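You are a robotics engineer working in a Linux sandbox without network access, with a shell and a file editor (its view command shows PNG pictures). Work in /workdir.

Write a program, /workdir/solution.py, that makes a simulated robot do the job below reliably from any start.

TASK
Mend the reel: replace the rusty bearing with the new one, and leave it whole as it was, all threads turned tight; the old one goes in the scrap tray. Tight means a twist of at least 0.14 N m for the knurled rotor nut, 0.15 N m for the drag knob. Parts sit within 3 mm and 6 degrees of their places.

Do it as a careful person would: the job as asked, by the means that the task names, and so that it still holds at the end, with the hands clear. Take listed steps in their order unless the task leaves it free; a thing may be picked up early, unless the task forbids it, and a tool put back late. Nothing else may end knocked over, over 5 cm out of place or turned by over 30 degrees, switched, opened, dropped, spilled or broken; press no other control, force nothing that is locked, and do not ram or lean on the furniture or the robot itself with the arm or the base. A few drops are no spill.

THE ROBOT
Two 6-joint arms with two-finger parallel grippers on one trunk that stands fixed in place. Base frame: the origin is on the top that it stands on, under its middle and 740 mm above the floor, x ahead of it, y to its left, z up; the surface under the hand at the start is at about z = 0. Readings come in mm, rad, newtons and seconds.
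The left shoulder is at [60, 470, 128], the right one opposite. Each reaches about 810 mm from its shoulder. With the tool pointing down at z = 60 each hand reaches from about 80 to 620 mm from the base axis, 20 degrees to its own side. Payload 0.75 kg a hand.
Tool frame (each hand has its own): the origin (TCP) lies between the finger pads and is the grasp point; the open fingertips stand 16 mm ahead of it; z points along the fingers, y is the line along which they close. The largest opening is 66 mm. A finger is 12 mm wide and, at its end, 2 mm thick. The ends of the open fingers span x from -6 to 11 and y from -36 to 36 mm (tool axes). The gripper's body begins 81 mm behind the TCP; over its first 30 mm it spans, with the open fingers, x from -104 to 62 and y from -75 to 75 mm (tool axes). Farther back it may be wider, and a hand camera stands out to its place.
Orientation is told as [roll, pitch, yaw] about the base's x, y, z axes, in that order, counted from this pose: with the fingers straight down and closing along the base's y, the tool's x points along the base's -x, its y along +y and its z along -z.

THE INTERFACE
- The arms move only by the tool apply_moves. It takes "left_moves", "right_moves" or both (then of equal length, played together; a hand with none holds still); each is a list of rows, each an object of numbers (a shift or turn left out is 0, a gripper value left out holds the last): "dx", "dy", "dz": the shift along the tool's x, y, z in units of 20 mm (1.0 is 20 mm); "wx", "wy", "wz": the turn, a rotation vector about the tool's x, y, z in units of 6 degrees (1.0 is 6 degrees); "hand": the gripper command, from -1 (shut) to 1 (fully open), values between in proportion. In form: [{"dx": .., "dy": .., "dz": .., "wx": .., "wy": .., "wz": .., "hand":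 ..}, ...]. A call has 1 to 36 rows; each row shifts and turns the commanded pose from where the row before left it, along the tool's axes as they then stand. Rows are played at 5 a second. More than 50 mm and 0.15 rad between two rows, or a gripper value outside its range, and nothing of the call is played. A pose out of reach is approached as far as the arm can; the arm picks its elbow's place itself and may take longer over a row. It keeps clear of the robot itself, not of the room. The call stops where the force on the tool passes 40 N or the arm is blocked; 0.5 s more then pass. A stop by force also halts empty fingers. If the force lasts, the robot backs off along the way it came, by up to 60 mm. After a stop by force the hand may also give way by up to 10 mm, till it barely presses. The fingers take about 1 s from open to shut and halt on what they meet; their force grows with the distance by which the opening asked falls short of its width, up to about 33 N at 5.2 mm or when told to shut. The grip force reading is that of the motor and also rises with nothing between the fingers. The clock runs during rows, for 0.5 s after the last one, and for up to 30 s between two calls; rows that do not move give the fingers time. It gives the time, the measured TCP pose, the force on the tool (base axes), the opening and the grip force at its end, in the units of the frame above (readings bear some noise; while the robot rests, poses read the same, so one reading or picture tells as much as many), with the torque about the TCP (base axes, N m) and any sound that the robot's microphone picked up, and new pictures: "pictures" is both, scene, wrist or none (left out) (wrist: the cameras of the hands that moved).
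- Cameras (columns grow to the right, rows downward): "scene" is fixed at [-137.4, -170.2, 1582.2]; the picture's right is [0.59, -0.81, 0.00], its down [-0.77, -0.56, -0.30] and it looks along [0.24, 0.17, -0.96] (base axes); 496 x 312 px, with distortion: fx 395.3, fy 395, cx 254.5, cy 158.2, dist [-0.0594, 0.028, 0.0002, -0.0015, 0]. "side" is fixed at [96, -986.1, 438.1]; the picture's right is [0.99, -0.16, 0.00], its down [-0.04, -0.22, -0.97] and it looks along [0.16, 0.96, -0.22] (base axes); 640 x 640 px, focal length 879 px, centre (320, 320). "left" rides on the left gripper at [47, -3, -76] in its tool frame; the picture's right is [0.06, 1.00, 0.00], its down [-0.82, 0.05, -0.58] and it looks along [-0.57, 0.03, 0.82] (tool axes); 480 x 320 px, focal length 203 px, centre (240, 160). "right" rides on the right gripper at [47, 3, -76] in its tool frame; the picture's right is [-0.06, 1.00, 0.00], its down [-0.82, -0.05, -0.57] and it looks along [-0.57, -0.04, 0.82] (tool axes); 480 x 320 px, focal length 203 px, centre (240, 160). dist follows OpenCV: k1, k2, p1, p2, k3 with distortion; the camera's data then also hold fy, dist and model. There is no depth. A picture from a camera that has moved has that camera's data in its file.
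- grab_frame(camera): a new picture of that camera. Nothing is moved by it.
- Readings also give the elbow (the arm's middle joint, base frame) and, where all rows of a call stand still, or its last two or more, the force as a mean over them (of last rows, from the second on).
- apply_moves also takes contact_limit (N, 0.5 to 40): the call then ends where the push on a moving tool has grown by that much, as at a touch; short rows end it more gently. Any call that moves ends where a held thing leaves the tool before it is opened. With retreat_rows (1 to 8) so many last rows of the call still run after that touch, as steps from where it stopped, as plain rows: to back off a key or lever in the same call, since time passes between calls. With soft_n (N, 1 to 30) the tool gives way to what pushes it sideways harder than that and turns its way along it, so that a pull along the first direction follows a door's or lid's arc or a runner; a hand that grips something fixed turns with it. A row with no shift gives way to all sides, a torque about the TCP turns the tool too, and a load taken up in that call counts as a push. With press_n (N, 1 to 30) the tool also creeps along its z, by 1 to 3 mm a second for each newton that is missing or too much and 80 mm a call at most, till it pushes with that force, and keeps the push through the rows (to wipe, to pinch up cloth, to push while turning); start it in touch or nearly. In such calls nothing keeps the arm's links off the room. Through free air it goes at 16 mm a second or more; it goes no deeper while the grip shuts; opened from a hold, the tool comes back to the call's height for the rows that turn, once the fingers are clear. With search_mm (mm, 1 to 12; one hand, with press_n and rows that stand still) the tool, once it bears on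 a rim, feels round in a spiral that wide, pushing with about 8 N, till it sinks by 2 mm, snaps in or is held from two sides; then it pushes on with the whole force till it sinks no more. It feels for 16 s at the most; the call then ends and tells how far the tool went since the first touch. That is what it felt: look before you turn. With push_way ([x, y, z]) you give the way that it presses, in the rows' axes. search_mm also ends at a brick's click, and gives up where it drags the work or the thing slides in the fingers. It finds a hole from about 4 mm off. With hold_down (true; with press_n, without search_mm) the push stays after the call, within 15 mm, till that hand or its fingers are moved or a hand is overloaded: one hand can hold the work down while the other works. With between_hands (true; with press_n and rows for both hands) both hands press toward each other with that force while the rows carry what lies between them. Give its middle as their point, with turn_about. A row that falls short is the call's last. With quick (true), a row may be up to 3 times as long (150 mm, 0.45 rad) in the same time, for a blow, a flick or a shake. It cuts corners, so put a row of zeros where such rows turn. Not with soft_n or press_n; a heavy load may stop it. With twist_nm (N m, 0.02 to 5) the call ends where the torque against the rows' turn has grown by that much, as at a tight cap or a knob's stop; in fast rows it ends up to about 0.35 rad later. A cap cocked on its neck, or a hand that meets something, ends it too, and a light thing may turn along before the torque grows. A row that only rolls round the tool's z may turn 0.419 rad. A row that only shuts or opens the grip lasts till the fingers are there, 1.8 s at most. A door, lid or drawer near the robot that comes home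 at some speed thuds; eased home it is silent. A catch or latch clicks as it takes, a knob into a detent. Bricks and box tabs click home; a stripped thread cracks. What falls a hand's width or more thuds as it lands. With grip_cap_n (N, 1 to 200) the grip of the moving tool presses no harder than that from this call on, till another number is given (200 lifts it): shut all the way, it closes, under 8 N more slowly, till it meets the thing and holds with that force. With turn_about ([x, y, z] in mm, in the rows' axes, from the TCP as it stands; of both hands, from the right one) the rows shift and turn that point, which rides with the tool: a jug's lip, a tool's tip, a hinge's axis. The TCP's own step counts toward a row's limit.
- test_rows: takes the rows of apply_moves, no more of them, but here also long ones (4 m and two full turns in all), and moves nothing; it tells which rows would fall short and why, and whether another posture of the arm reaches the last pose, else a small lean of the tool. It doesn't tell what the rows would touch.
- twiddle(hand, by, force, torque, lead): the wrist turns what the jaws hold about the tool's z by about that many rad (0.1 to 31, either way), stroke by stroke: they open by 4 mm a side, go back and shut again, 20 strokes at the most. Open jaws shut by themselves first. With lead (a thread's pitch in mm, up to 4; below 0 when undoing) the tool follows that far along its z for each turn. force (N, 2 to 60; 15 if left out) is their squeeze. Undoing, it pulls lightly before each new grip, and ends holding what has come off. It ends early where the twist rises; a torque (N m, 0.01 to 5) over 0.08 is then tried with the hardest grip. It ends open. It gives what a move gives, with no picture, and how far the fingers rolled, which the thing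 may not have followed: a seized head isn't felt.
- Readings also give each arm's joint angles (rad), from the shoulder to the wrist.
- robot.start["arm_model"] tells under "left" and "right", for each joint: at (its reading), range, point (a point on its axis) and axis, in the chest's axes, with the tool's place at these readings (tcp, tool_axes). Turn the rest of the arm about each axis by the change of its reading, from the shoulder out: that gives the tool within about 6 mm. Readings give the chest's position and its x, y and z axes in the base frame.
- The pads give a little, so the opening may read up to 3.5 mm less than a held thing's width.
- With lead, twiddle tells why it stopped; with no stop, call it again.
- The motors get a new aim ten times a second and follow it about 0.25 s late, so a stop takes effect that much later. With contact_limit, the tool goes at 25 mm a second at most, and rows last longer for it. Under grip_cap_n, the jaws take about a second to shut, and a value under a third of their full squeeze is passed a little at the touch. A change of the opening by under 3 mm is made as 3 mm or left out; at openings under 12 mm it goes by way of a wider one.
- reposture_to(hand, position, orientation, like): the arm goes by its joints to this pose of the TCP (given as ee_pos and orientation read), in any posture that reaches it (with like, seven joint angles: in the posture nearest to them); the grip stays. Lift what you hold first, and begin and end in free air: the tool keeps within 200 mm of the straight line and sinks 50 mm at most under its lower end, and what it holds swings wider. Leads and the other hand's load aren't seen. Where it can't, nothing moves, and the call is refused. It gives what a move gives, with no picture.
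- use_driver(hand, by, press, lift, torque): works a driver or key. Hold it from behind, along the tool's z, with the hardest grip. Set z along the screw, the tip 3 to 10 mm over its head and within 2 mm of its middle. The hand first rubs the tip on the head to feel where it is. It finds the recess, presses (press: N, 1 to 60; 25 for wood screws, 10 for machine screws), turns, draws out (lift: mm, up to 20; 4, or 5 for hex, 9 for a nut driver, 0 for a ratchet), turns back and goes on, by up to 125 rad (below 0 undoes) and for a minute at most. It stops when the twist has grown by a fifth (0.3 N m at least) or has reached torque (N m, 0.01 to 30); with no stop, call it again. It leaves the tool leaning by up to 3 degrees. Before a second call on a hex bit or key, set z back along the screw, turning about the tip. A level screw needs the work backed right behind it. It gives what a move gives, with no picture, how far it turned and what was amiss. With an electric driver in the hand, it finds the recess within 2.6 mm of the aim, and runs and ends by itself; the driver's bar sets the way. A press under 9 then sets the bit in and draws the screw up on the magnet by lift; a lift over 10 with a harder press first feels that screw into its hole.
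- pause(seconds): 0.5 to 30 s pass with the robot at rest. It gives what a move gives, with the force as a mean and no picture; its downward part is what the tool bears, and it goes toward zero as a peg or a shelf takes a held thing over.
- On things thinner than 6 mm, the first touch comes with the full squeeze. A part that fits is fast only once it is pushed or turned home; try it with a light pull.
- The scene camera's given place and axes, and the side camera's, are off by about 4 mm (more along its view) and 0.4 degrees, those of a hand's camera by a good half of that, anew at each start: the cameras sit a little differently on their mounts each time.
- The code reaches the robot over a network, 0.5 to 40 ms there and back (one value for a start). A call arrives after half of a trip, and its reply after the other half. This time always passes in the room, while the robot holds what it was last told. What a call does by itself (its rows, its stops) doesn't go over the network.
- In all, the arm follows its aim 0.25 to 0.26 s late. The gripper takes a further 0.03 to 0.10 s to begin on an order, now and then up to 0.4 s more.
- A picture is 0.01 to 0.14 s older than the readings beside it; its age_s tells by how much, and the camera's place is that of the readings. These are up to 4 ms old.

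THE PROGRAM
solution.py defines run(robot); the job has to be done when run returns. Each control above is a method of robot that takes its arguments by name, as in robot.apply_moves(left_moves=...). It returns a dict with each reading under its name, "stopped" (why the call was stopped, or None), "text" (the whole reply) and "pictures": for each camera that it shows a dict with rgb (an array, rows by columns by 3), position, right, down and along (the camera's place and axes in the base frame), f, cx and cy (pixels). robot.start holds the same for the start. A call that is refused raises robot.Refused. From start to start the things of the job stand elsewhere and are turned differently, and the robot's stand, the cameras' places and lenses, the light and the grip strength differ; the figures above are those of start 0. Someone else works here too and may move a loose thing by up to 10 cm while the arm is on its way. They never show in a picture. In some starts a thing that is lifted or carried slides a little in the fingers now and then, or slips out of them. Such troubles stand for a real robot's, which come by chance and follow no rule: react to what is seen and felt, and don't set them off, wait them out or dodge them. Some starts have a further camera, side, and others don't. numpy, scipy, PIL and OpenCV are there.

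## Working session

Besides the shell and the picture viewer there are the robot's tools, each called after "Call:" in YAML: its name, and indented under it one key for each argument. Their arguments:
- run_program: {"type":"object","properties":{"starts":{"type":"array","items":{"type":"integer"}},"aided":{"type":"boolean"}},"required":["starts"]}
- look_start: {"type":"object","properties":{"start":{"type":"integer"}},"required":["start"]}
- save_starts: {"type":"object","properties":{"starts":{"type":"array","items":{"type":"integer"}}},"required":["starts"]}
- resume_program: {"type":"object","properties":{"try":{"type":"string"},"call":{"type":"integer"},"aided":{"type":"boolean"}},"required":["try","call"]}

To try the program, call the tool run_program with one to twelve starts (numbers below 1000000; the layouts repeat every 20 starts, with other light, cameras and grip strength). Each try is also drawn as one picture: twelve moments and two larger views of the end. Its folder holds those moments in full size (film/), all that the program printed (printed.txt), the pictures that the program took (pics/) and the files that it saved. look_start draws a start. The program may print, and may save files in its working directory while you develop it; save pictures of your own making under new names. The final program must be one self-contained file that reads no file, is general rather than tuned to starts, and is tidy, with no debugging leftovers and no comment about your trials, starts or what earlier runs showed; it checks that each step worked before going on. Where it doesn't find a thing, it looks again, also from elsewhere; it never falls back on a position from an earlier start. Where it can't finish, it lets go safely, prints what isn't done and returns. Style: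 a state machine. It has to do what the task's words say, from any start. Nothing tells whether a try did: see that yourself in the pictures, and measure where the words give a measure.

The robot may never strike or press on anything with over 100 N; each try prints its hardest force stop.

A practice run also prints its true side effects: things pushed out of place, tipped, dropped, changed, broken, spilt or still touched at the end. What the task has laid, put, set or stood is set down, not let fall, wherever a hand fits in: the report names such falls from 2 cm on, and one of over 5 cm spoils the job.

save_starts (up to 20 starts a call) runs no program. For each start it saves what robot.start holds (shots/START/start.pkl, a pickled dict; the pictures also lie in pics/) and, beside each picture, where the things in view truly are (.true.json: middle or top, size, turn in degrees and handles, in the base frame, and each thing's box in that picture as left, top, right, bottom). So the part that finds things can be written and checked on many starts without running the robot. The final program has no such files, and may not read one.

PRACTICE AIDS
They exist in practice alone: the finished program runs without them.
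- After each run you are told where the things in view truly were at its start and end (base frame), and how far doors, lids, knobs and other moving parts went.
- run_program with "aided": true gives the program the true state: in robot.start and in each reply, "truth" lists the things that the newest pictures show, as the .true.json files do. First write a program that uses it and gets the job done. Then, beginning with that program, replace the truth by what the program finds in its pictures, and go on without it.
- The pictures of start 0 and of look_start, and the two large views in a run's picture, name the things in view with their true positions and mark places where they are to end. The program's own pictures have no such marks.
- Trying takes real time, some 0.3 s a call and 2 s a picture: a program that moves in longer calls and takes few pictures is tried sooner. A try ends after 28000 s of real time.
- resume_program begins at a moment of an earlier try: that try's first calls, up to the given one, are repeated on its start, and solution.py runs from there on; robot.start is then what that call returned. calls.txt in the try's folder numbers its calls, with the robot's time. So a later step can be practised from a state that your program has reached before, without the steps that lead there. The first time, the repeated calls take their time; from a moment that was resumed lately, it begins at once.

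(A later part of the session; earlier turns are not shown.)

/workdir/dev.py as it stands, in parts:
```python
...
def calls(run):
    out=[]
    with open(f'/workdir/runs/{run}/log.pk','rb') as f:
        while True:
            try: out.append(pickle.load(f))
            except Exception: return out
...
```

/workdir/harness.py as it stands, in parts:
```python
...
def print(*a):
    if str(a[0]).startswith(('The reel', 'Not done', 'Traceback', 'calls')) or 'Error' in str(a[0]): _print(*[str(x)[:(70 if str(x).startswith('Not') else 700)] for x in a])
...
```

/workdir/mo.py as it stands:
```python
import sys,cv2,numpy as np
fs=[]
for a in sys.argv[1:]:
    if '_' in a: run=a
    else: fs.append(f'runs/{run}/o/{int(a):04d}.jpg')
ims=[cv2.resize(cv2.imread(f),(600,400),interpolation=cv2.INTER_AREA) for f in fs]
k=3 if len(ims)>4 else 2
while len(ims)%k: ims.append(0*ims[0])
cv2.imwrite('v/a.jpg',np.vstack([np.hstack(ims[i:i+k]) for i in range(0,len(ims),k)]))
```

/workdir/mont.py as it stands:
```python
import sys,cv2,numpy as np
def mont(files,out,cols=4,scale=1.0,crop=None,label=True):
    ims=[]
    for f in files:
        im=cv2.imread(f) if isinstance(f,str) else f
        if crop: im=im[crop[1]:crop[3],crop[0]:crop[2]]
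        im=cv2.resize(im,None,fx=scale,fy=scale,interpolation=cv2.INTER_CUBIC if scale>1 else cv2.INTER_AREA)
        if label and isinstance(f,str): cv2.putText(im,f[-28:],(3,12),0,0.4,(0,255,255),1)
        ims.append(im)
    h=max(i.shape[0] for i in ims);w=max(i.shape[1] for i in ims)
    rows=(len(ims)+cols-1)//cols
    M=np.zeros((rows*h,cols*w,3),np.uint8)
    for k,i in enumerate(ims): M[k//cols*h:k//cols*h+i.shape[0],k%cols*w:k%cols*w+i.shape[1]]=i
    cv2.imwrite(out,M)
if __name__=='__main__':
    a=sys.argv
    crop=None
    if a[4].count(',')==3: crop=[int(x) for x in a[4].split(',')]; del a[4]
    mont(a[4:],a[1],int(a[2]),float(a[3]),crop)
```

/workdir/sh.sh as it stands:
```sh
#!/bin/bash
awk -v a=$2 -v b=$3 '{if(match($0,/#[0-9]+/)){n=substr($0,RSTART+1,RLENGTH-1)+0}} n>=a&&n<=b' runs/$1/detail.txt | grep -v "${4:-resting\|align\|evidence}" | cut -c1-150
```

```bash
cd /workdir && cat dev.py | head -80; cat harness.py | head -120; ls runs/034_start83 | head -20; ls -d runs/03[1-4]*
```

```text
import glob,pickle,sys,time
for f in sorted(glob.glob('/workdir/src/*.py')): exec(compile(open(f).read(),f,'exec'))
from mont import mont
np.set_printoptions(precision=2,suppress=True,linewidth=200)
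def load(r): return pickle.load(open(f'/workdir/runs/{r}/log.pkl','rb'))
def rpy2R(o): return Rotation.from_euler('xyz',o).as_matrix()@TOOL_DOWN
def frames(run,h='left'):
    out=[]
    for i,(n,k,r,c) in enumerate(load(run)):
        if 'left_ee_pos' in r: last=r
        if h in r['pictures']: out.append((i,View(r['pictures'][h]),Pose(np.array(last[h+'_ee_pos'],float),rpy2R(last[h+'_orientation'])),last,r))
    return out
def draw(v,sets,scale=2,crop=None,text=''):
    im=cv2.resize(np.uint8(v.rgb[...,::-1]),None,fx=scale,fy=scale,interpolation=cv2.INTER_CUBIC)
    for P,col in zip(sets,((0,255,255),(255,0,255),(255,255,0),(0,255,0))):
        for u in P:
            if abs(u).max()<2000: cv2.circle(im,tuple(int(x) for x in np.round(((u+.5)*scale-.5)*16)),14,col,-1,cv2.LINE_AA,4)
    if crop: im=im[crop[1]*scale:crop[3]*scale,crop[0]*scale:crop[2]*scale].copy()
    cv2.putText(im,text,(4,16),0,.5,(0,255,255),1); return im
def shown(v,shape,pose):
    u=v.project(pose.apply(shape(pose.local(v.pose.p)).points)); return u[v.sees(u)]
def gn(f,z,width,n=2,eps=1e-4):
    """f(z)->(pixel residuals, prior residuals)"""
    for _ in range(n):
        r,p=f(z); r0=np.r_[r,p]; Jm=np.stack([(np.concatenate(f(z+eps*e))-r0)/eps for e in np.eye(len(z))],1); d=np.zeros(len(z))
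        for k in range(6):
            w=np.r_[1/(1+((r0+Jm@d)[:len(r)]/width)**2),np.ones(len(p))]
            H=Jm.T*w@Jm; d=-np.linalg.solve(H,Jm.T@(w*r0))
        z=z+d
    return z,f(z)[0],H
def calls(run):
    out=[]
    with open(f'/workdir/runs/{run}/log.pk','rb') as f:
        while True:
            try: out.append(pickle.load(f))
            except Exception: return out
def decoded(r):
    r=dict(r); r['pictures']={c:dict(p,rgb=cv2.imdecode(p['rgb'],1)) for c,p in r['pictures'].items()}; return r
import types as _types
_mod=_types.ModuleType('sol'); sys.modules['sol']=_mod
for _n,_c in list(globals().items()):
    if isinstance(_c,type): setattr(_mod,_n,_c)
def ck(run,n=None):
    fs=sorted(glob.glob(f'/workdir/runs/{run}/ck/*.pk'),key=lambda f:int(f.split('/')[-1].split('_')[0]))
    if n is not None: fs=[f for f in fs if int(f.split('/')[-1].split('_')[0])<=n]
    return pickle.load(open(fs[-1],'rb'))[1]
TN={'reel rotor':'rotor','loaded spool':'spool','knurled rotor nut':'rotor nut'}
def truth(r,job):
    """true foot poses of parts, in the base frame"""
    out={}
    for t in r.get('truth',[]):
        n=TN.get(t['name'],t['name']); P=[p for p in job.bench.parts if p.name==n]
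        if not P: continue
        c=np.array(t['centre'])-[0,0,P[0].height/2]; a=np.radians(t['yaw'])
        if n=='rotor': c=c-16*vec(np.cos(a),np.sin(a),0)
        out[n]=(upright(*c,a+np.pi/2),t['tilt'])
    return out
def views(run,job=None):
    job=job or ck(run)
    for n,name,k,r in calls(run):
        if name!='apply_moves': continue
        for a in job.arms:
            if a.side in r['pictures']:
                r=decoded(r); a.readings=r; v=View(r['pictures'][a.side]); v.pose=a.calibration.camera(a.read); blind_fingers(v,a.tool,a.width)
                yield n,a,v,r


# ================================================================ development harness
import pickle as _pk, sys as _sys, types as _types, os as _os, time as _time, glob as _glob, traceback as _tb, functools as _ft
np.set_printoptions(precision=1, suppress=True, linewidth=200)
_RESUME = None; _UNTIL = None; _HOOK = None; _J = [None]
_mod = _types.ModuleType('sol'); _sys.modules['sol'] = _mod
for _n, _c in list(globals().items()):
    if isinstance(_c, type) and _c.__module__ == Pose.__module__ and _c is not Pose: _c.__module__ = 'sol'; setattr(_mod, _n, _c)
Pose.__module__ = 'sol'; _mod.Pose = Pose
class _Log:
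    def __init__(s, r, n=0):
        s.r = r; s.start = r.start; s.Refused = r.Refused; s.n = n; s.f = open('log.pk', 'wb'); s.truth = {}; s.put('start', {}, r.start)
    def __reduce__(s): return (int, ())
    def put(s, name, k, r):
        if r.get('pictures'):
            for t in r.get('truth', []): s.truth[t['name']] = dict(t, n=s.n)
        if 'left_ee_pos' in r: s.last = r
        r = dict(r); r['pictures'] = {c: dict(p, rgb=cv2.imencode('.png', p['rgb'])[1]) for c, p in r.get('pictures', {}).items()}
        _pk.dump((s.n, name, k, r), s.f); s.f.flush()
    def __getattr__(s, name):
        def f(**k):
            r = getattr(s.r, name)(**k); s.n += 1; s.put(name, k, r)
            extra = [l for l in r['text'].split('\n') if 'out of reach' in l or not l.startswith(('left', 'right', 'chest', 't:', 'taken', 'truth', 'stop'))]
            if r.get('stopped') or extra: _say('  #%d STOP' % s.n, (r.get('stopped') or '')[:90], str(extra)[:200] if extra else '')
            return r
        return f
_det = open('detail.txt', 'w')
def _say(*a): _det.write(" ".join(map(str, a)) + "\n"); _det.flush()
def _note(*w):
    self = _J[0]; a = self.arm; s = a.station if a else np.zeros(5)
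    _say('  #%d' % self.robot.n, *w, '| st', s[:3] - [*self.bench.reel.p[:2], 0] if a else '', s[3:] / DEG, *(('F', np.array(a.value('ft_force')), 'Tz', a.value('ft_torque')[2], 'w', a.width, a.value('finger_force')) if a else ()))
def _fitnote(name, f, v, shape, guess):
    self = _J[0]; L = self.robot; a = self.arm; d = f.pose.minus(guess)
    held = ('held', (a.tool.inverse() @ f.pose).p, round(station_of(f.pose.inverse() @ a.tool, 0)[4] / DEG, 1)) if name.startswith('check') else ('at', f.pose.p, 'tilt %.0f' % (np.arccos(np.clip(f.pose.R[2, 2], -1, 1)) / DEG)) if 'reel' not in name else ()
    _say('  #%d %s sup %.2f n %d' % (L.n, name, f.support, f.count), d[:3], d[3:] / DEG, *held)
    if not hasattr(v, 'im'): v.im = cv2.resize(np.uint8(v.rgb[..., ::-1]), None, fx=2, fy=2, interpolation=cv2.INTER_CUBIC); v.k = 0
    u = v.project(f.pose.apply(shape(f.pose.local(v.pose.p)).points))
    for p in u[v.sees(u)]: cv2.circle(v.im, tuple(int(x) for x in np.round(((p + .5) * 2 - .5) * 16)), 16, (0, 255, 255) if 'reel' in name else (255, 0, 255), -1, cv2.LINE_AA, 4)
    v.k += 1; cv2.putText(v.im, '%d %s %.2f' % (L.n, name, f.support), (6, 26 * v.k), 0, .8, (0, 255, 255), 2); _os.makedirs('o', exist_ok=True); cv2.imwrite('o/%04d.jpg' % L.n, v.im)
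_fit = fit
def fit(view, shape, guess, cov, *a):
    f = _fit(view, shape, guess, cov, *a); who = _sys._getframe(1).f_code.co_name
    if who not in ('fit_resting', 'look'):
        _fitnote(who + ' ' + (shape.__self__.name if shape.__name__ == 'outline' else shape.__name__[:4]), f, view, shape, guess)
    return f
_resting = Part.fit_resting
def _fr2(part, view, point, shift, propped):
    f = _resting(part, view, point, shift, propped); _fitnote('resting ' + part.name, f, view, part.outline, Pose(point, f.pose.R)); return f
Part.fit_resting = _fr2
def _state(fn):
    @_ft.wraps(fn)
    def g(self):
        L = self.robot; _os.makedirs('ck', exist_ok=True)
        for a in self.arms: a.readings = {k: v for k, v in a.readings.items() if k != 'pictures'}
        name = fn.__name__; part = self.part.name if self.part else ''
        if not self.chart: _pk.dump((name, self), open('ck/%d_%s.pk' % (L.n, name), 'wb'))
        if name != 'choose': _say('#%d t=%.0f %s %s' % (L.n, L.last['t'], name, part))
        if _UNTIL and _UNTIL(self, name): return None
        try: return fn(self)
        except Exception as e: _note('TROUBLE', e); raise
    return g
for _n, _c in list(vars(Job).items()):
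    if callable(_c) and _c.__code__.co_argcount == 1 and _n not in ('run', 'look_anew'): setattr(Job, _n, _state(_c))
def _after(cls, name, show):
    fn = getattr(cls, name)
    @_ft.wraps(fn)
    def g(*a, **k):
        r = fn(*a, **k); show(r, *a, **k); return r
    setattr(cls, name, g)
_after(Arm, 'creep', lambda r, a, *_, **k: _note('creep', r, *(('foot', _J[0].foot() - _J[0].bench.reel.p) if _J[0].held else ())))
_after(Worker, 'turn_thread', lambda r, j, *_, **k: _note('turn', r, j.part.over))
_after(Worker, 'plan_grasp', lambda r, j: _say('  grasp', r[0].side, r[1][:3], r[1][3:] / DEG, 'gap %.1f' % r[2]))
_after(Worker, 'scan', lambda r, j, *n: _say('  scan', {k: v and (v.p[:2], round(heading(v) / DEG)) for k, v in r[0].items()}))
_after(Part, 'evidence', lambda r, p, v, f: r > 1.5 and _say('  evidence %.1f' % r, p.middle(f.pose), 'far %.0f' % norm(v.pose.p - f.pose.p)))
_after(Bench, 'free_spot', lambda r, *_: _say('  spot', r.p))
_print = print
def print(*a):
    if str(a[0]).startswith(('The reel', 'Not done', 'Traceback', 'calls')) or 'Error' in str(a[0]): _print(*[str(x)[:(70 if str(x).startswith('Not') else 700)] for x in a])
def run(robot):
    try:
        if _RESUME:
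            folder, n, *which = _RESUME; L = _Log(robot, n)
            name, job = _pk.load(open(sorted(_glob.glob('/workdir/runs/%s/ck/%d_%s.pk' % (folder, n, which[0] if which else '*')), key=_os.path.getmtime)[0], 'rb'))
            job.robot = L; _J[0] = job
            for a in job.arms: a.robot = L
            if _HOOK: return _HOOK(job)
            Job.survey = getattr(Job, name); job.run()
        else:
            L = _Log(robot); _J[0] = job = Job(L); job.run()
    except Exception:
        _say(_tb.format_exc()); print(_tb.format_exc()[-700:])
    print('calls', L.n, 't', L.last['t'])
calls.txt
ck
detail.txt
film
film.png
log.pk
o
pics
printed.txt
solution.py
runs/031_start60
runs/031_start61
runs/031_start62
runs/031_start63
runs/031_start64
runs/031_start65
runs/031_start66
runs/031_start67
runs/031_start68
runs/031_start69
runs/031_start70
runs/031_start71
runs/032_start40
runs/032_start45
runs/032_start48
runs/032_start53
runs/033_start40
runs/033_start49
runs/033_start50
runs/033_start53
runs/034_start72
runs/034_start73
runs/034_start74
runs/034_start75
runs/034_start76
runs/034_start77
runs/034_start78
runs/034_start79
runs/034_start80
runs/034_start81
runs/034_start82
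runs/034_start83
```

```bash
cd /workdir && cat > z1.py <<'EOF'
from dev import *
import re
# forces in each single creep step, sinking
rows_=[]
for d in sorted(glob.glob('runs/034_*')+glob.glob('runs/031_*')):
    run=d.split('/')[-1]
    try: C={n:(name,k,r) for n,name,k,r in calls(run)}
    except Exception as e: print(run,e); continue
    st=None
    for l in open(d+'/detail.txt'):
        m=re.match(r'#(\d+) t=\d+ (\w+) ?(.*)',l)
        if m: st=(m.group(2),m.group(3)); continue
        m=re.match(r'  #(\d+) creep (\w+)',l)
        if m:
            n=int(m.group(1)); res=m.group(2); F=[]
            k=n
            while k in C and C[k][0]=='apply_moves' and k>n-40:
                kk=C[k][1]; side='left' if 'left_moves' in kk else 'right'; R=kk[side+'_moves']
                if len(R)!=1 or 'hand' in R[0] or 'pictures' in kk or R[0].get('dz',0)<=0.05: break
                F.append(C[k][2][side+'_ft_force'][2]); k-=1
            if F: rows_.append((run,n,st,res,F[::-1]))
import collections
by=collections.defaultdict(list)
for run,n,st,res,F in rows_: by[(st[0],res)].append((max(F),max(F[:-1] or [0]),max(F[:-2] or [0]),max(F[:-3] or [0]),run,n,st[1]))
for k,v in sorted(by.items()):
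    a=np.array([x[:4] for x in v]); print(k,len(v),'last: med %.0f max %.0f'%(np.median(a[:,0]),a[:,0].max()),'| -1 med %.0f max %.0f'%(np.median(a[:,1]),a[:,1].max()),'| -2 max %.0f | -3 max %.0f'%(a[:,2].max(),a[:,3].max()))
for k in (('put_down','True'),('scrap','True'),('slide_on','True')):
    print(k,sorted([round(x[0]) for x in by[k]])[-25:])
EOF
python z1.py
```

```text
('drag_out', 'True') 2 last: med 18 max 20 | -1 med 14 max 16 | -2 max 3 | -3 max 3
('lift_off', 'False') 27 last: med -3 max 0 | -1 med 0 max 0 | -2 max 0 | -3 max 0
('pick_up', 'False') 177 last: med 3 max 4 | -1 med 3 max 4 | -2 max 4 | -3 max 4
('put_down', 'True') 151 last: med 19 max 32 | -1 med 13 max 27 | -2 max 20 | -3 max 5
('reach_round', 'False') 140 last: med 3 max 4 | -1 med 3 max 4 | -2 max 4 | -3 max 4
('scrap', 'True') 24 last: med 18 max 21 | -1 med 11 max 19 | -2 max 16 | -3 max 3
('slide_on', 'True') 143 last: med 18 max 21 | -1 med 15 max 19 | -2 max 14 | -3 max 13
('put_down', 'True') [22, 22, 22, 23, 23, 23, 23, 23, 24, 24, 24, 24, 24, 24, 24, 25, 25, 25, 25, 26, 26, 27, 28, 30, 32]
('scrap', 'True') [11, 12, 13, 14, 15, 16, 16, 16, 17, 17, 17, 17, 18, 19, 19, 19, 19, 20, 20, 20, 20, 20, 21, 21]
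('slide_on', 'True') [19, 19, 19, 19, 20, 20, 20, 20, 20, 20, 20, 20, 20, 20, 20, 20, 20, 20, 20, 20, 20, 20, 21, 21, 21]
```

```bash
cd /workdir && ./sh.sh 034_start77 60 110 2>&1 | head -70
```

```text
  #63 turn False 4.99 | st [ -0.4   0.  206.5] [81.5 -0.3] F [ 0.9 -2.6  1.1] Tz -0.03 w 38.5 23.2
  #67 turn False 5.821 | st [ -0.4  -0.2 206.9] [81.4 -0.6] F [-0.6 -2.5  0.6] Tz -0.03 w 38.5 22.4
  #71 turn False 6.0 | st [ -0.7  -0.3 207.1] [81.7 -0.8] F [-0.8  0.8  0.5] Tz -0.01 w 38.7 21.8
#72 t=143 lift_off drag knob
  #77 creep False foot [  0.3  -0.6 201.6] | st [ -0.2  -1.1 218.7] [81.8 -0.9] F [ 0.2  0.6 -3.3] Tz 0.01 w 38.5 32.6
  #79 creep False foot [ -0.3  -0.1 210.4] | st [ -0.8  -0.6 227.5] [81.8 -0.9] F [ 0.6  0.4 -4.4] Tz -0.02 w 38.5 32.0
  #81 check_hold drag knob sup 0.53 n 28 [-0.8  0.2 -0. ] [-0.1  3.5 -0. ] held [-0.1 -0.2 17.1] 2.6
  #81 check_hold drag knob sup 0.57 n 21 [-1.5 -0.1  1. ] [ 0.1 -8.7  0. ] held [ 0.7 -0.6 16.1] -9.6
  #81 TROUBLE the drag knob is not made out in the fingers | st [ -1.   -1.6 226.9] [0.2 0.1] F [0.2 1.1 0.8] Tz 0.0 w 38.5 32.7
#81 t=153 recover drag knob
  #84 creep False foot [  0.2  -1.5 212.5] | st [ -0.7  -1.1 229.6] [ 0.1 -0.1] F [-2.3  4.3 -3.3] Tz 0.01 w 38.5 32.0
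#85 t=156 put_down drag knob
  spot [ 85.2 139.7   0. ]
  #87 check_hold drag knob sup 0.66 n 37 [-0.1 -0.4 -0.6] [ 0.3 -0.1  0. ] held [-1.1 -0.1 17.7] -0.6
  #95 creep True foot [-117.4   30.6   -0.8] | st [-116.6   31.1   16.9] [-150.    -0.4] F [-1.2  3.  19.8] Tz -0.13 w 38.3 31.9
  #99 sight drag knob sup 0.72 n 50 [ 0.7 -0.4 -0.3] [ 0.1 -0.1 -0. ] at [ 86.3 138.5  -0.3] tilt 0
#99 t=176 reach_round drag pack
  #103 sight drag pack sup 0.87 n 72 [ 0.  -0.1 -1.7] [-0.5  0.5  0. ] at [203.1 108.3 170.3] tilt 1
  #109 creep False | st [  0.7   0.7 190.3] [ 0.2 -0. ] F [-0.5  0.   2.9] Tz -0.01 w 47.3 0.0
```

```bash
cd /workdir && python mo.py 034_start77 81 87 99 103 && sed -n 1,301p src/50_things.py
```

```text
# ---------------------------------------------------------------- the things of the job

@dataclass
class Solid:
    """A rounded box that stands on the table; its two x faces may slope inward."""
    pose: Pose
    x: tuple = (0, 0)
    y: tuple = (0, 0)
    radius: float = 0.0
    top: float = 0.0
    slopes: tuple = (0, 0)

    def distance(self, points):
        x, y, z = np.moveaxis(self.pose.local(points), -1, 0)
        level = np.clip(z, 0, self.top)
        dx = np.maximum(self.x[0] + self.slopes[0] * level - x, x - self.x[1] + self.slopes[1] * level)
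        dy = np.maximum(self.y[0] - y, y - self.y[1])
        flat = np.hypot(np.maximum(dx, 0), np.maximum(dy, 0)) + np.minimum(np.maximum(dx, dy), 0) - self.radius
        over = z - self.top
        return np.hypot(np.maximum(flat, 0), np.maximum(over, 0)) + np.minimum(np.maximum(flat, over), 0)

    def corners(self):
        rim = ring(self.radius, 0, 12).points
        corners = [(x, y, z) for z in (0, self.top) for x in self.x + vec(z, -z) * self.slopes for y in self.y]
        return self.pose.apply(np.vstack([rim + corner for corner in corners]))


@dataclass(eq=False)
class Part:
    """A round part that rides on the reel's shaft. Its heights count from its foot."""
    name: str
    seat: float             # the height of its foot when it is home
    height: float
    width: float            # where the fingers take it
    grip: float             # the TCP's height then
    rings: tuple            # radius and height of each round edge
    body: tuple             # radius, bottom and top of each cylinder that it is made of
    tilts: tuple            # at which it may come to rest, in degrees; none over 90 if both its ends are alike
    leans: tuple = (25,)    # further tilts, at which something has to prop it up
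    thread: float = 0.0     # the length of its thread
    clarity: float = 0.85   # the share of its outline that shows in a picture, as a rule
    blue: tuple = (0, 99)   # the limits of blue over red where it is bluest
    pose: Pose = None
    place: str = "shaft"    # or "hand", "table", "tray", "lost"
    home: bool = True       # on its seat, and tight if it has a thread
    handled: int = 0        # how often it has been gone for
    blanks: tuple = ()      # points at which it has been looked for in vain
    by_faces: bool = False  # whether it lies on its side and is taken by its two ends
    keyed = False           # whether its turn about the shaft matters

    @property
    def over(self):
        """How far it stands over its seat."""
        return round(self.pose.p[2] - self.seat, 3)

    @property
    def span(self):
        """Its size between the fingers."""
        return self.height if self.by_faces else self.width

    def top(self, pose):
        """The height of what the fingers have to pass."""
        return pose.apply(self.corners())[:, 2].max()

    def fits(self, width):
        """Whether fingers that have shut to this width can be holding it."""
        return self.span - 7 < width < self.span + 2

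    def shows(self, found, share):
        """Whether a fit has found this share of what shows of it as a rule."""
        return found.support > share * self.clarity and found.count > 22

    def evidence(self, view, found):
        """How strongly a fit's edges and colours speak for it: about 12 from close by, 3 for a mere likeness."""
        on, around = view.colours(found.pose.apply(Part.corners(self)))
        if min(len(on), len(around)) < 20 or not self.blue[0] < np.percentile(on[:, 2] / on[:, 0], 80) < self.blue[1]:
            return 0.0
        ratios = np.log(on[:, None] / around)
        contrast = np.median(np.percentile(norm(ratios - ratios.mean(2, keepdims=True) / 2), 5, axis=1))
        in_view = view.sees(view.project(found.pose.apply(self.outline(found.pose.local(view.pose.p)).points))).mean()
        return (found.count * max(found.support / self.clarity - 0.55, 0) * np.clip(2.5 * in_view - 0.75, 0, 1)
                * np.clip(1.4 * contrast - 0.07, 0.2 * (self.width > 50), 0.35))

    def middle(self, pose):
        return pose.apply(UP * self.height / 2)

    def outline(self, eye):
        """Its round edges and its flanks; an edge within a face is lost where the eye only grazes that."""
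        edges = [ring(radius, z, 48 if radius > 10 else 16) for radius, z in self.rings
                 if abs(eye[2] - z) > 0.3 * norm(eye) or not any(r > radius and abs(h - z) < 1 for r, h in self.rings)]
        away = norm(eye[:2])
        for radius, bottom, top in self.body:
            if radius > 10 and away > 0.6 * abs(eye[2] - top) + radius:
                for side in (-1, 1):
                    foot = rot(side * np.arccos(radius / away) * UP) @ vec(*eye[:2], 0) * radius / away
                    edges.append(edge(foot + UP * (bottom + 1), foot + UP * (top - 1), int((top - bottom) / 1.6)))
        outline = sum(edges[1:], edges[0])
        return outline[~hidden(eye, outline.points, self.cylinders())]

    def cylinders(self, foot=(0, 0, 0)):
        return [(foot[0], foot[1], radius - 0.3, foot[2] + bottom + 0.3, foot[2] + top - 0.3)
                for radius, bottom, top in self.body]

    def corners(self):
        return np.vstack([ring(radius, z, 12).points for radius, *ends in self.body for z in ends])

    def solid(self, pose):
        middle, corners = self.middle(pose), pose.apply(self.corners())
        return Solid(upright(*middle[:2]), radius=norm((corners - middle)[:, :2]).max(), top=self.top(pose))

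    def resting(self, axes, point):
        """Its pose with these axes when it rests on the ground at this point."""
        foot = point - axes[:, 2] * self.height / 2
        return Pose(vec(*foot[:2], point[2] - (self.corners() @ axes[2]).min()), axes)

    def holds(self):
        """The ways to take it: its pose, whether by its faces, and the least angle between its axis and the hand's.

        When it lies on its side, either of two like ends may be its top.
        """
        if abs(self.pose.R[2, 2]) > 0.2:
            return [(self.pose, False, 0)]
        swapped = Pose(self.pose.apply(UP * self.height), rot(np.pi * UP) @ self.pose.R)
        return [(self.pose, False, 0), (self.pose, True, 0)] + [(swapped, False, 0)] * (max(self.tilts) == 90)

    def grip_point(self, pose):
        """The point of its axis that is to lie between the finger pads."""
        return self.middle(pose) if self.by_faces else pose.apply(UP * (self.grip - PAD))

    def doubt(self, pose, shift, turn=4 * DEG):
        """The covariance of a resting pose whose place and turn are known so well."""
        if tipped(pose):
            return spread(shift, shift, 2, 4 * DEG, 4 * DEG, turn)
        return spread(shift, shift, 1, 0.5 * DEG, 0.5 * DEG, self.keyed * turn + 1e-3)

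    def rests(self, propped):
        """The ways in which it may come to rest: its heading, its tilt and its turn about its own axis, in degrees."""
        tilts = self.tilts + self.leans * propped
        return [(way, tilt, 0) for tilt in tilts for way in range(0, 360, 30 if tilt % 180 else 360)]

    def fit_resting(self, view, point, shift, propped):
        """The best fit among all the ways in which it may rest near this point of the ground."""
        fits = []
        for way, tilt, turn in self.rests(propped):
            guess = self.resting(Rotation.from_euler("ZYZ", vec(way, tilt, turn) * DEG).as_matrix(), point)
            cov = self.doubt(guess, shift, 12 * DEG)
            fits.append(fit(view, self.outline, guess, cov, 300 if tilt % 180 and not self.keyed else 900, 2))
            fits[-1].merit -= 4 * (tilt in self.leans)
        return max(fits, key=lambda found: found.merit)


class Rotor(Part):
    """A cup with two arms along its x and the bail between them, toward its -y."""

    keyed = True
    BAIL = vec(47.9, 55.8, 52.5)    # its two half axes and its height
    BOXES = np.array([[(-45.5, 45.5), (-8.2, 8.2), (17.5, 25)],     # the bridge through the cup
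                      [(38.2, 45.5), (-8.2, 8.2), (17.5, 58)],      # the two arms
                      [(-45.5, -38.2), (-8.2, 8.2), (17.5, 58)],
                      [(-51.8, -45.3), (-15.8, -4.8), (50.5, 54)]])  # the line roller

    def holds(self):
        """Once it has toppled it is taken by its skirt, from the side, since its arms are in the way from its top."""
        return [(self.pose, False, 87 * DEG * toppled(self.pose))]

    def grip_point(self, pose):
        return pose.apply(3 * UP) if toppled(pose) else super().grip_point(pose)

    def rests(self, propped):
        """It stands, or leans on its bail, or lies with its bail up, or stands on its arms."""
        lies = ((0, 0), (60, 60), (60, 90), (60, 120), (90, -90), (118, -90), (180, 0))
        return [(way, *lie) for lie in lies for way in range(0, 360, 30)]

    def fit_turn(self, view, pose):
        """Its round cup matches a picture at any turn, so that is searched for apart, once the cup has been found."""
        ways = np.kron(np.eye(2), pose.R)
        cov = ways @ spread(0.4, 0.4, 0.4, DEG / 3, DEG / 3, 25 * DEG) @ ways.T
        return max((refine(view, self.outline, pose, cov, pose @ upright(0, 0, 0, turn * DEG))
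                    for turn in range(-50, 51, 5)), key=lambda found: found.merit)

    def bail(self):
        wire = ring(1, 0, 64)[36:61]
        return Outline(wire.points * self.BAIL + UP * self.BAIL, wire.ways * self.BAIL / self.BAIL[1], wire.kinds)

    def outline(self, eye):
        extra, wire = box_outline(eye, self.BOXES), self.bail()
        across = np.cross(wire.ways, eye - wire.points)
        for side in (-1.1, 1.1):
            extra = extra + Outline(wire.points + side * across / norm(across)[:, None], wire.ways, wire.kinds)
        return super().outline(eye) + extra[~hidden(eye, extra.points, self.cylinders())]

    def top(self, pose):
        return super().top(pose) if tipped(pose) else pose.p[2] + self.rings[0][1]

    def corners(self):
        arms = [(side * x, y, z) for side in (-1, 1) for y in (-8, 8) for x, z in ((42, 20), (50, 46), (50, 59))]
        return np.vstack([super().corners(), self.bail().points[::3], arms])

    def solid(self, pose):
        if tipped(pose):
            return super().solid(pose)
        return Solid(upright(*pose.p[:2], 0, heading(pose)), (0, 0), (-10, 0), 48, pose.p[2] + self.height)


def tipped(pose):
    """Whether a part's axis is far from plumb."""
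    return norm(pose.R[:2, 2]) > 0.12


def toppled(pose):
    """Whether a part is tipped too far to fall back onto its foot."""
    return pose.R[2, 2] < 0.8


def heading(pose):
    """The way that a thing points, seen from above: that of its x, or of its axis if it is tipped."""
    x, y, _ = pose.R[:, 2 if tipped(pose) else 0]
    return np.arctan2(y, x)


def squared(held):
    """A part's pose in the tool frame once the fingers have shut on it and centred it between them."""
    axis = held.R[:, 2]
    return Pose(held.p * [1, 0, 1], rot(np.cross(axis, axis * [1, 0, 1])) @ held.R)


def reel_parts():
    """The parts on the shaft from the bottom up, and the new bearing."""
    races = tuple(itertools.product((6.25, 8.36, 11.9), (0, 16)))
    bearing = (95, 16, 27.5, 23.5, ((13.9, 0.2), (13.7, 15.6), *races), ((13.9, 0, 16),), (0, 90))
    stack = [
        Part("rusty bearing", *bearing, blue=(0, 0.97)),
        Rotor("rotor", 90, 60, 56, 28, ((23.5, 29.5), (6.17, 29.5), (27.6, 24.3), (27.4, 0.5), (20, 0)),
              ((25, 20, 29), (27.4, 0, 24)), (0,), clarity=0.7),
        Part("rotor nut", 119, 36, 27, 39, ((10.85, 0.4), (6.16, 0), (13.1, 20.4), (13.1, 36), (6.16, 35.9)),
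             ((11, 0, 20), (13.4, 20, 36)), (0, 90, 180), (62, 118), thread=6),
        Part("spool", 126, 46, 57.5, 44, ((28.65, 0.6), (15, 0), (28.85, 45.5), (3.43, 46)), ((28.8, 0, 45),),
             (0, 90, 180), (22, 155)),
        Part("drag pack", 172, 12, 31.5, 19.5, ((15.75, 0.8), (3.45, 0), (15.45, 12), (3.45, 12)), ((15.8, 0, 12),),
             (0, 90)),
        Part("drag knob", 184, 28, 39, 18, ((19.55, 0.6), (3.45, 0), (18.4, 12.8)), ((19.3, 0, 13), (5, 13, 28)),
             (0, 90, 128, 180), thread=6, clarity=0.73)]
    return stack, Part("new bearing", *bearing, blue=(0.73, 99), place="table", home=False)


PLATE_X, PLATE_Y, PLATE_TOP = (-39.1, 129.6), (-64.3, 64.3), 6.7
CORK = vec(99.8, 0, 148)
SLEEVE_TOP, SHAFT_TOP = 158.0, 194.0
TRAY_FLOOR = 4.0
PITCH = 1.0


def rectangle(x, y):
    return [(x[0], y[0]), (x[1], y[0]), (x[1], y[1]), (x[0], y[1])]


def stand_outline(eye):
    """The green plate with its screws and the rod's cork end, about the foot of the reel's axis."""
    outline = ring(13.8, CORK[2], 32, CORK[:2])
    corners = rectangle(PLATE_X, PLATE_Y)
    facing = (eye[1] < PLATE_Y[0], eye[0] > PLATE_X[1], eye[1] > PLATE_Y[1], eye[0] < PLATE_X[0])
    for a, b, near in zip(corners, corners[1:] + corners[:1], facing):
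        z = 2.2 if near else PLATE_TOP
        outline = outline + edge((*a, z), (*b, z), 30, "green")
    for screw in rectangle((-26.6, 117.1), (-51.9, 51.9)):
        outline = outline + ring(6.95, 7.9, 10, screw)
    return outline


def stand_solids(reel):
    """Plate, gear housing, sleeve, shaft, rod and crank."""
    return [Solid(reel, PLATE_X, PLATE_Y, 0, 10), Solid(reel, radius=30, top=95),
            Solid(reel, radius=6, top=SLEEVE_TOP), Solid(reel, radius=3, top=SHAFT_TOP),
            Solid(reel, (0, 100), (0, 0), 8, 80), Solid(reel, (100, 100), (0, 0), 16, CORK[2]),
            Solid(reel, (-60, 0), (35, 55), 6, 60), Solid(reel, (-62, -62), (60, 80), 14, 60)]


def robot_solids():
    """The trunk's foot, its joint and its pole, which leans back; and each arm's plate and the box behind it."""
    solids = [Solid(upright(0, 0), radius=55, top=60), Solid(upright(0, 0), radius=40, top=110),
              Solid(upright(27, 0), radius=28, top=600, slopes=(-0.36, 0.36))]
    for y in (-470, 470):
        solids += [Solid(upright(60, y), radius=105, top=30), Solid(upright(60, y), (-190, -60), (-35, 35), 38, 92)]
    return solids


def tray_outline(eye):
    corners = rectangle((-60, 60), (-50, 50))
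    facing = (eye[1] < -50, eye[0] > 60, eye[1] > 50, eye[0] < -60)
    edges = []
    for a, b, near in zip(corners, corners[1:] + corners[:1], facing):
        z = 1 if near else 29
        edges.append(edge((*a, z), (*b, z), 24, "red")[3:-3])
    return sum(edges[1:], edges[0])


def tray_solids(tray):
    return ([Solid(tray, (x, x), (-48, 48), 3, 30) for x in (-58, 58)]
            + [Solid(tray, (-58, 58), (y, y), 3, 30) for y in (-48, 48)])
```

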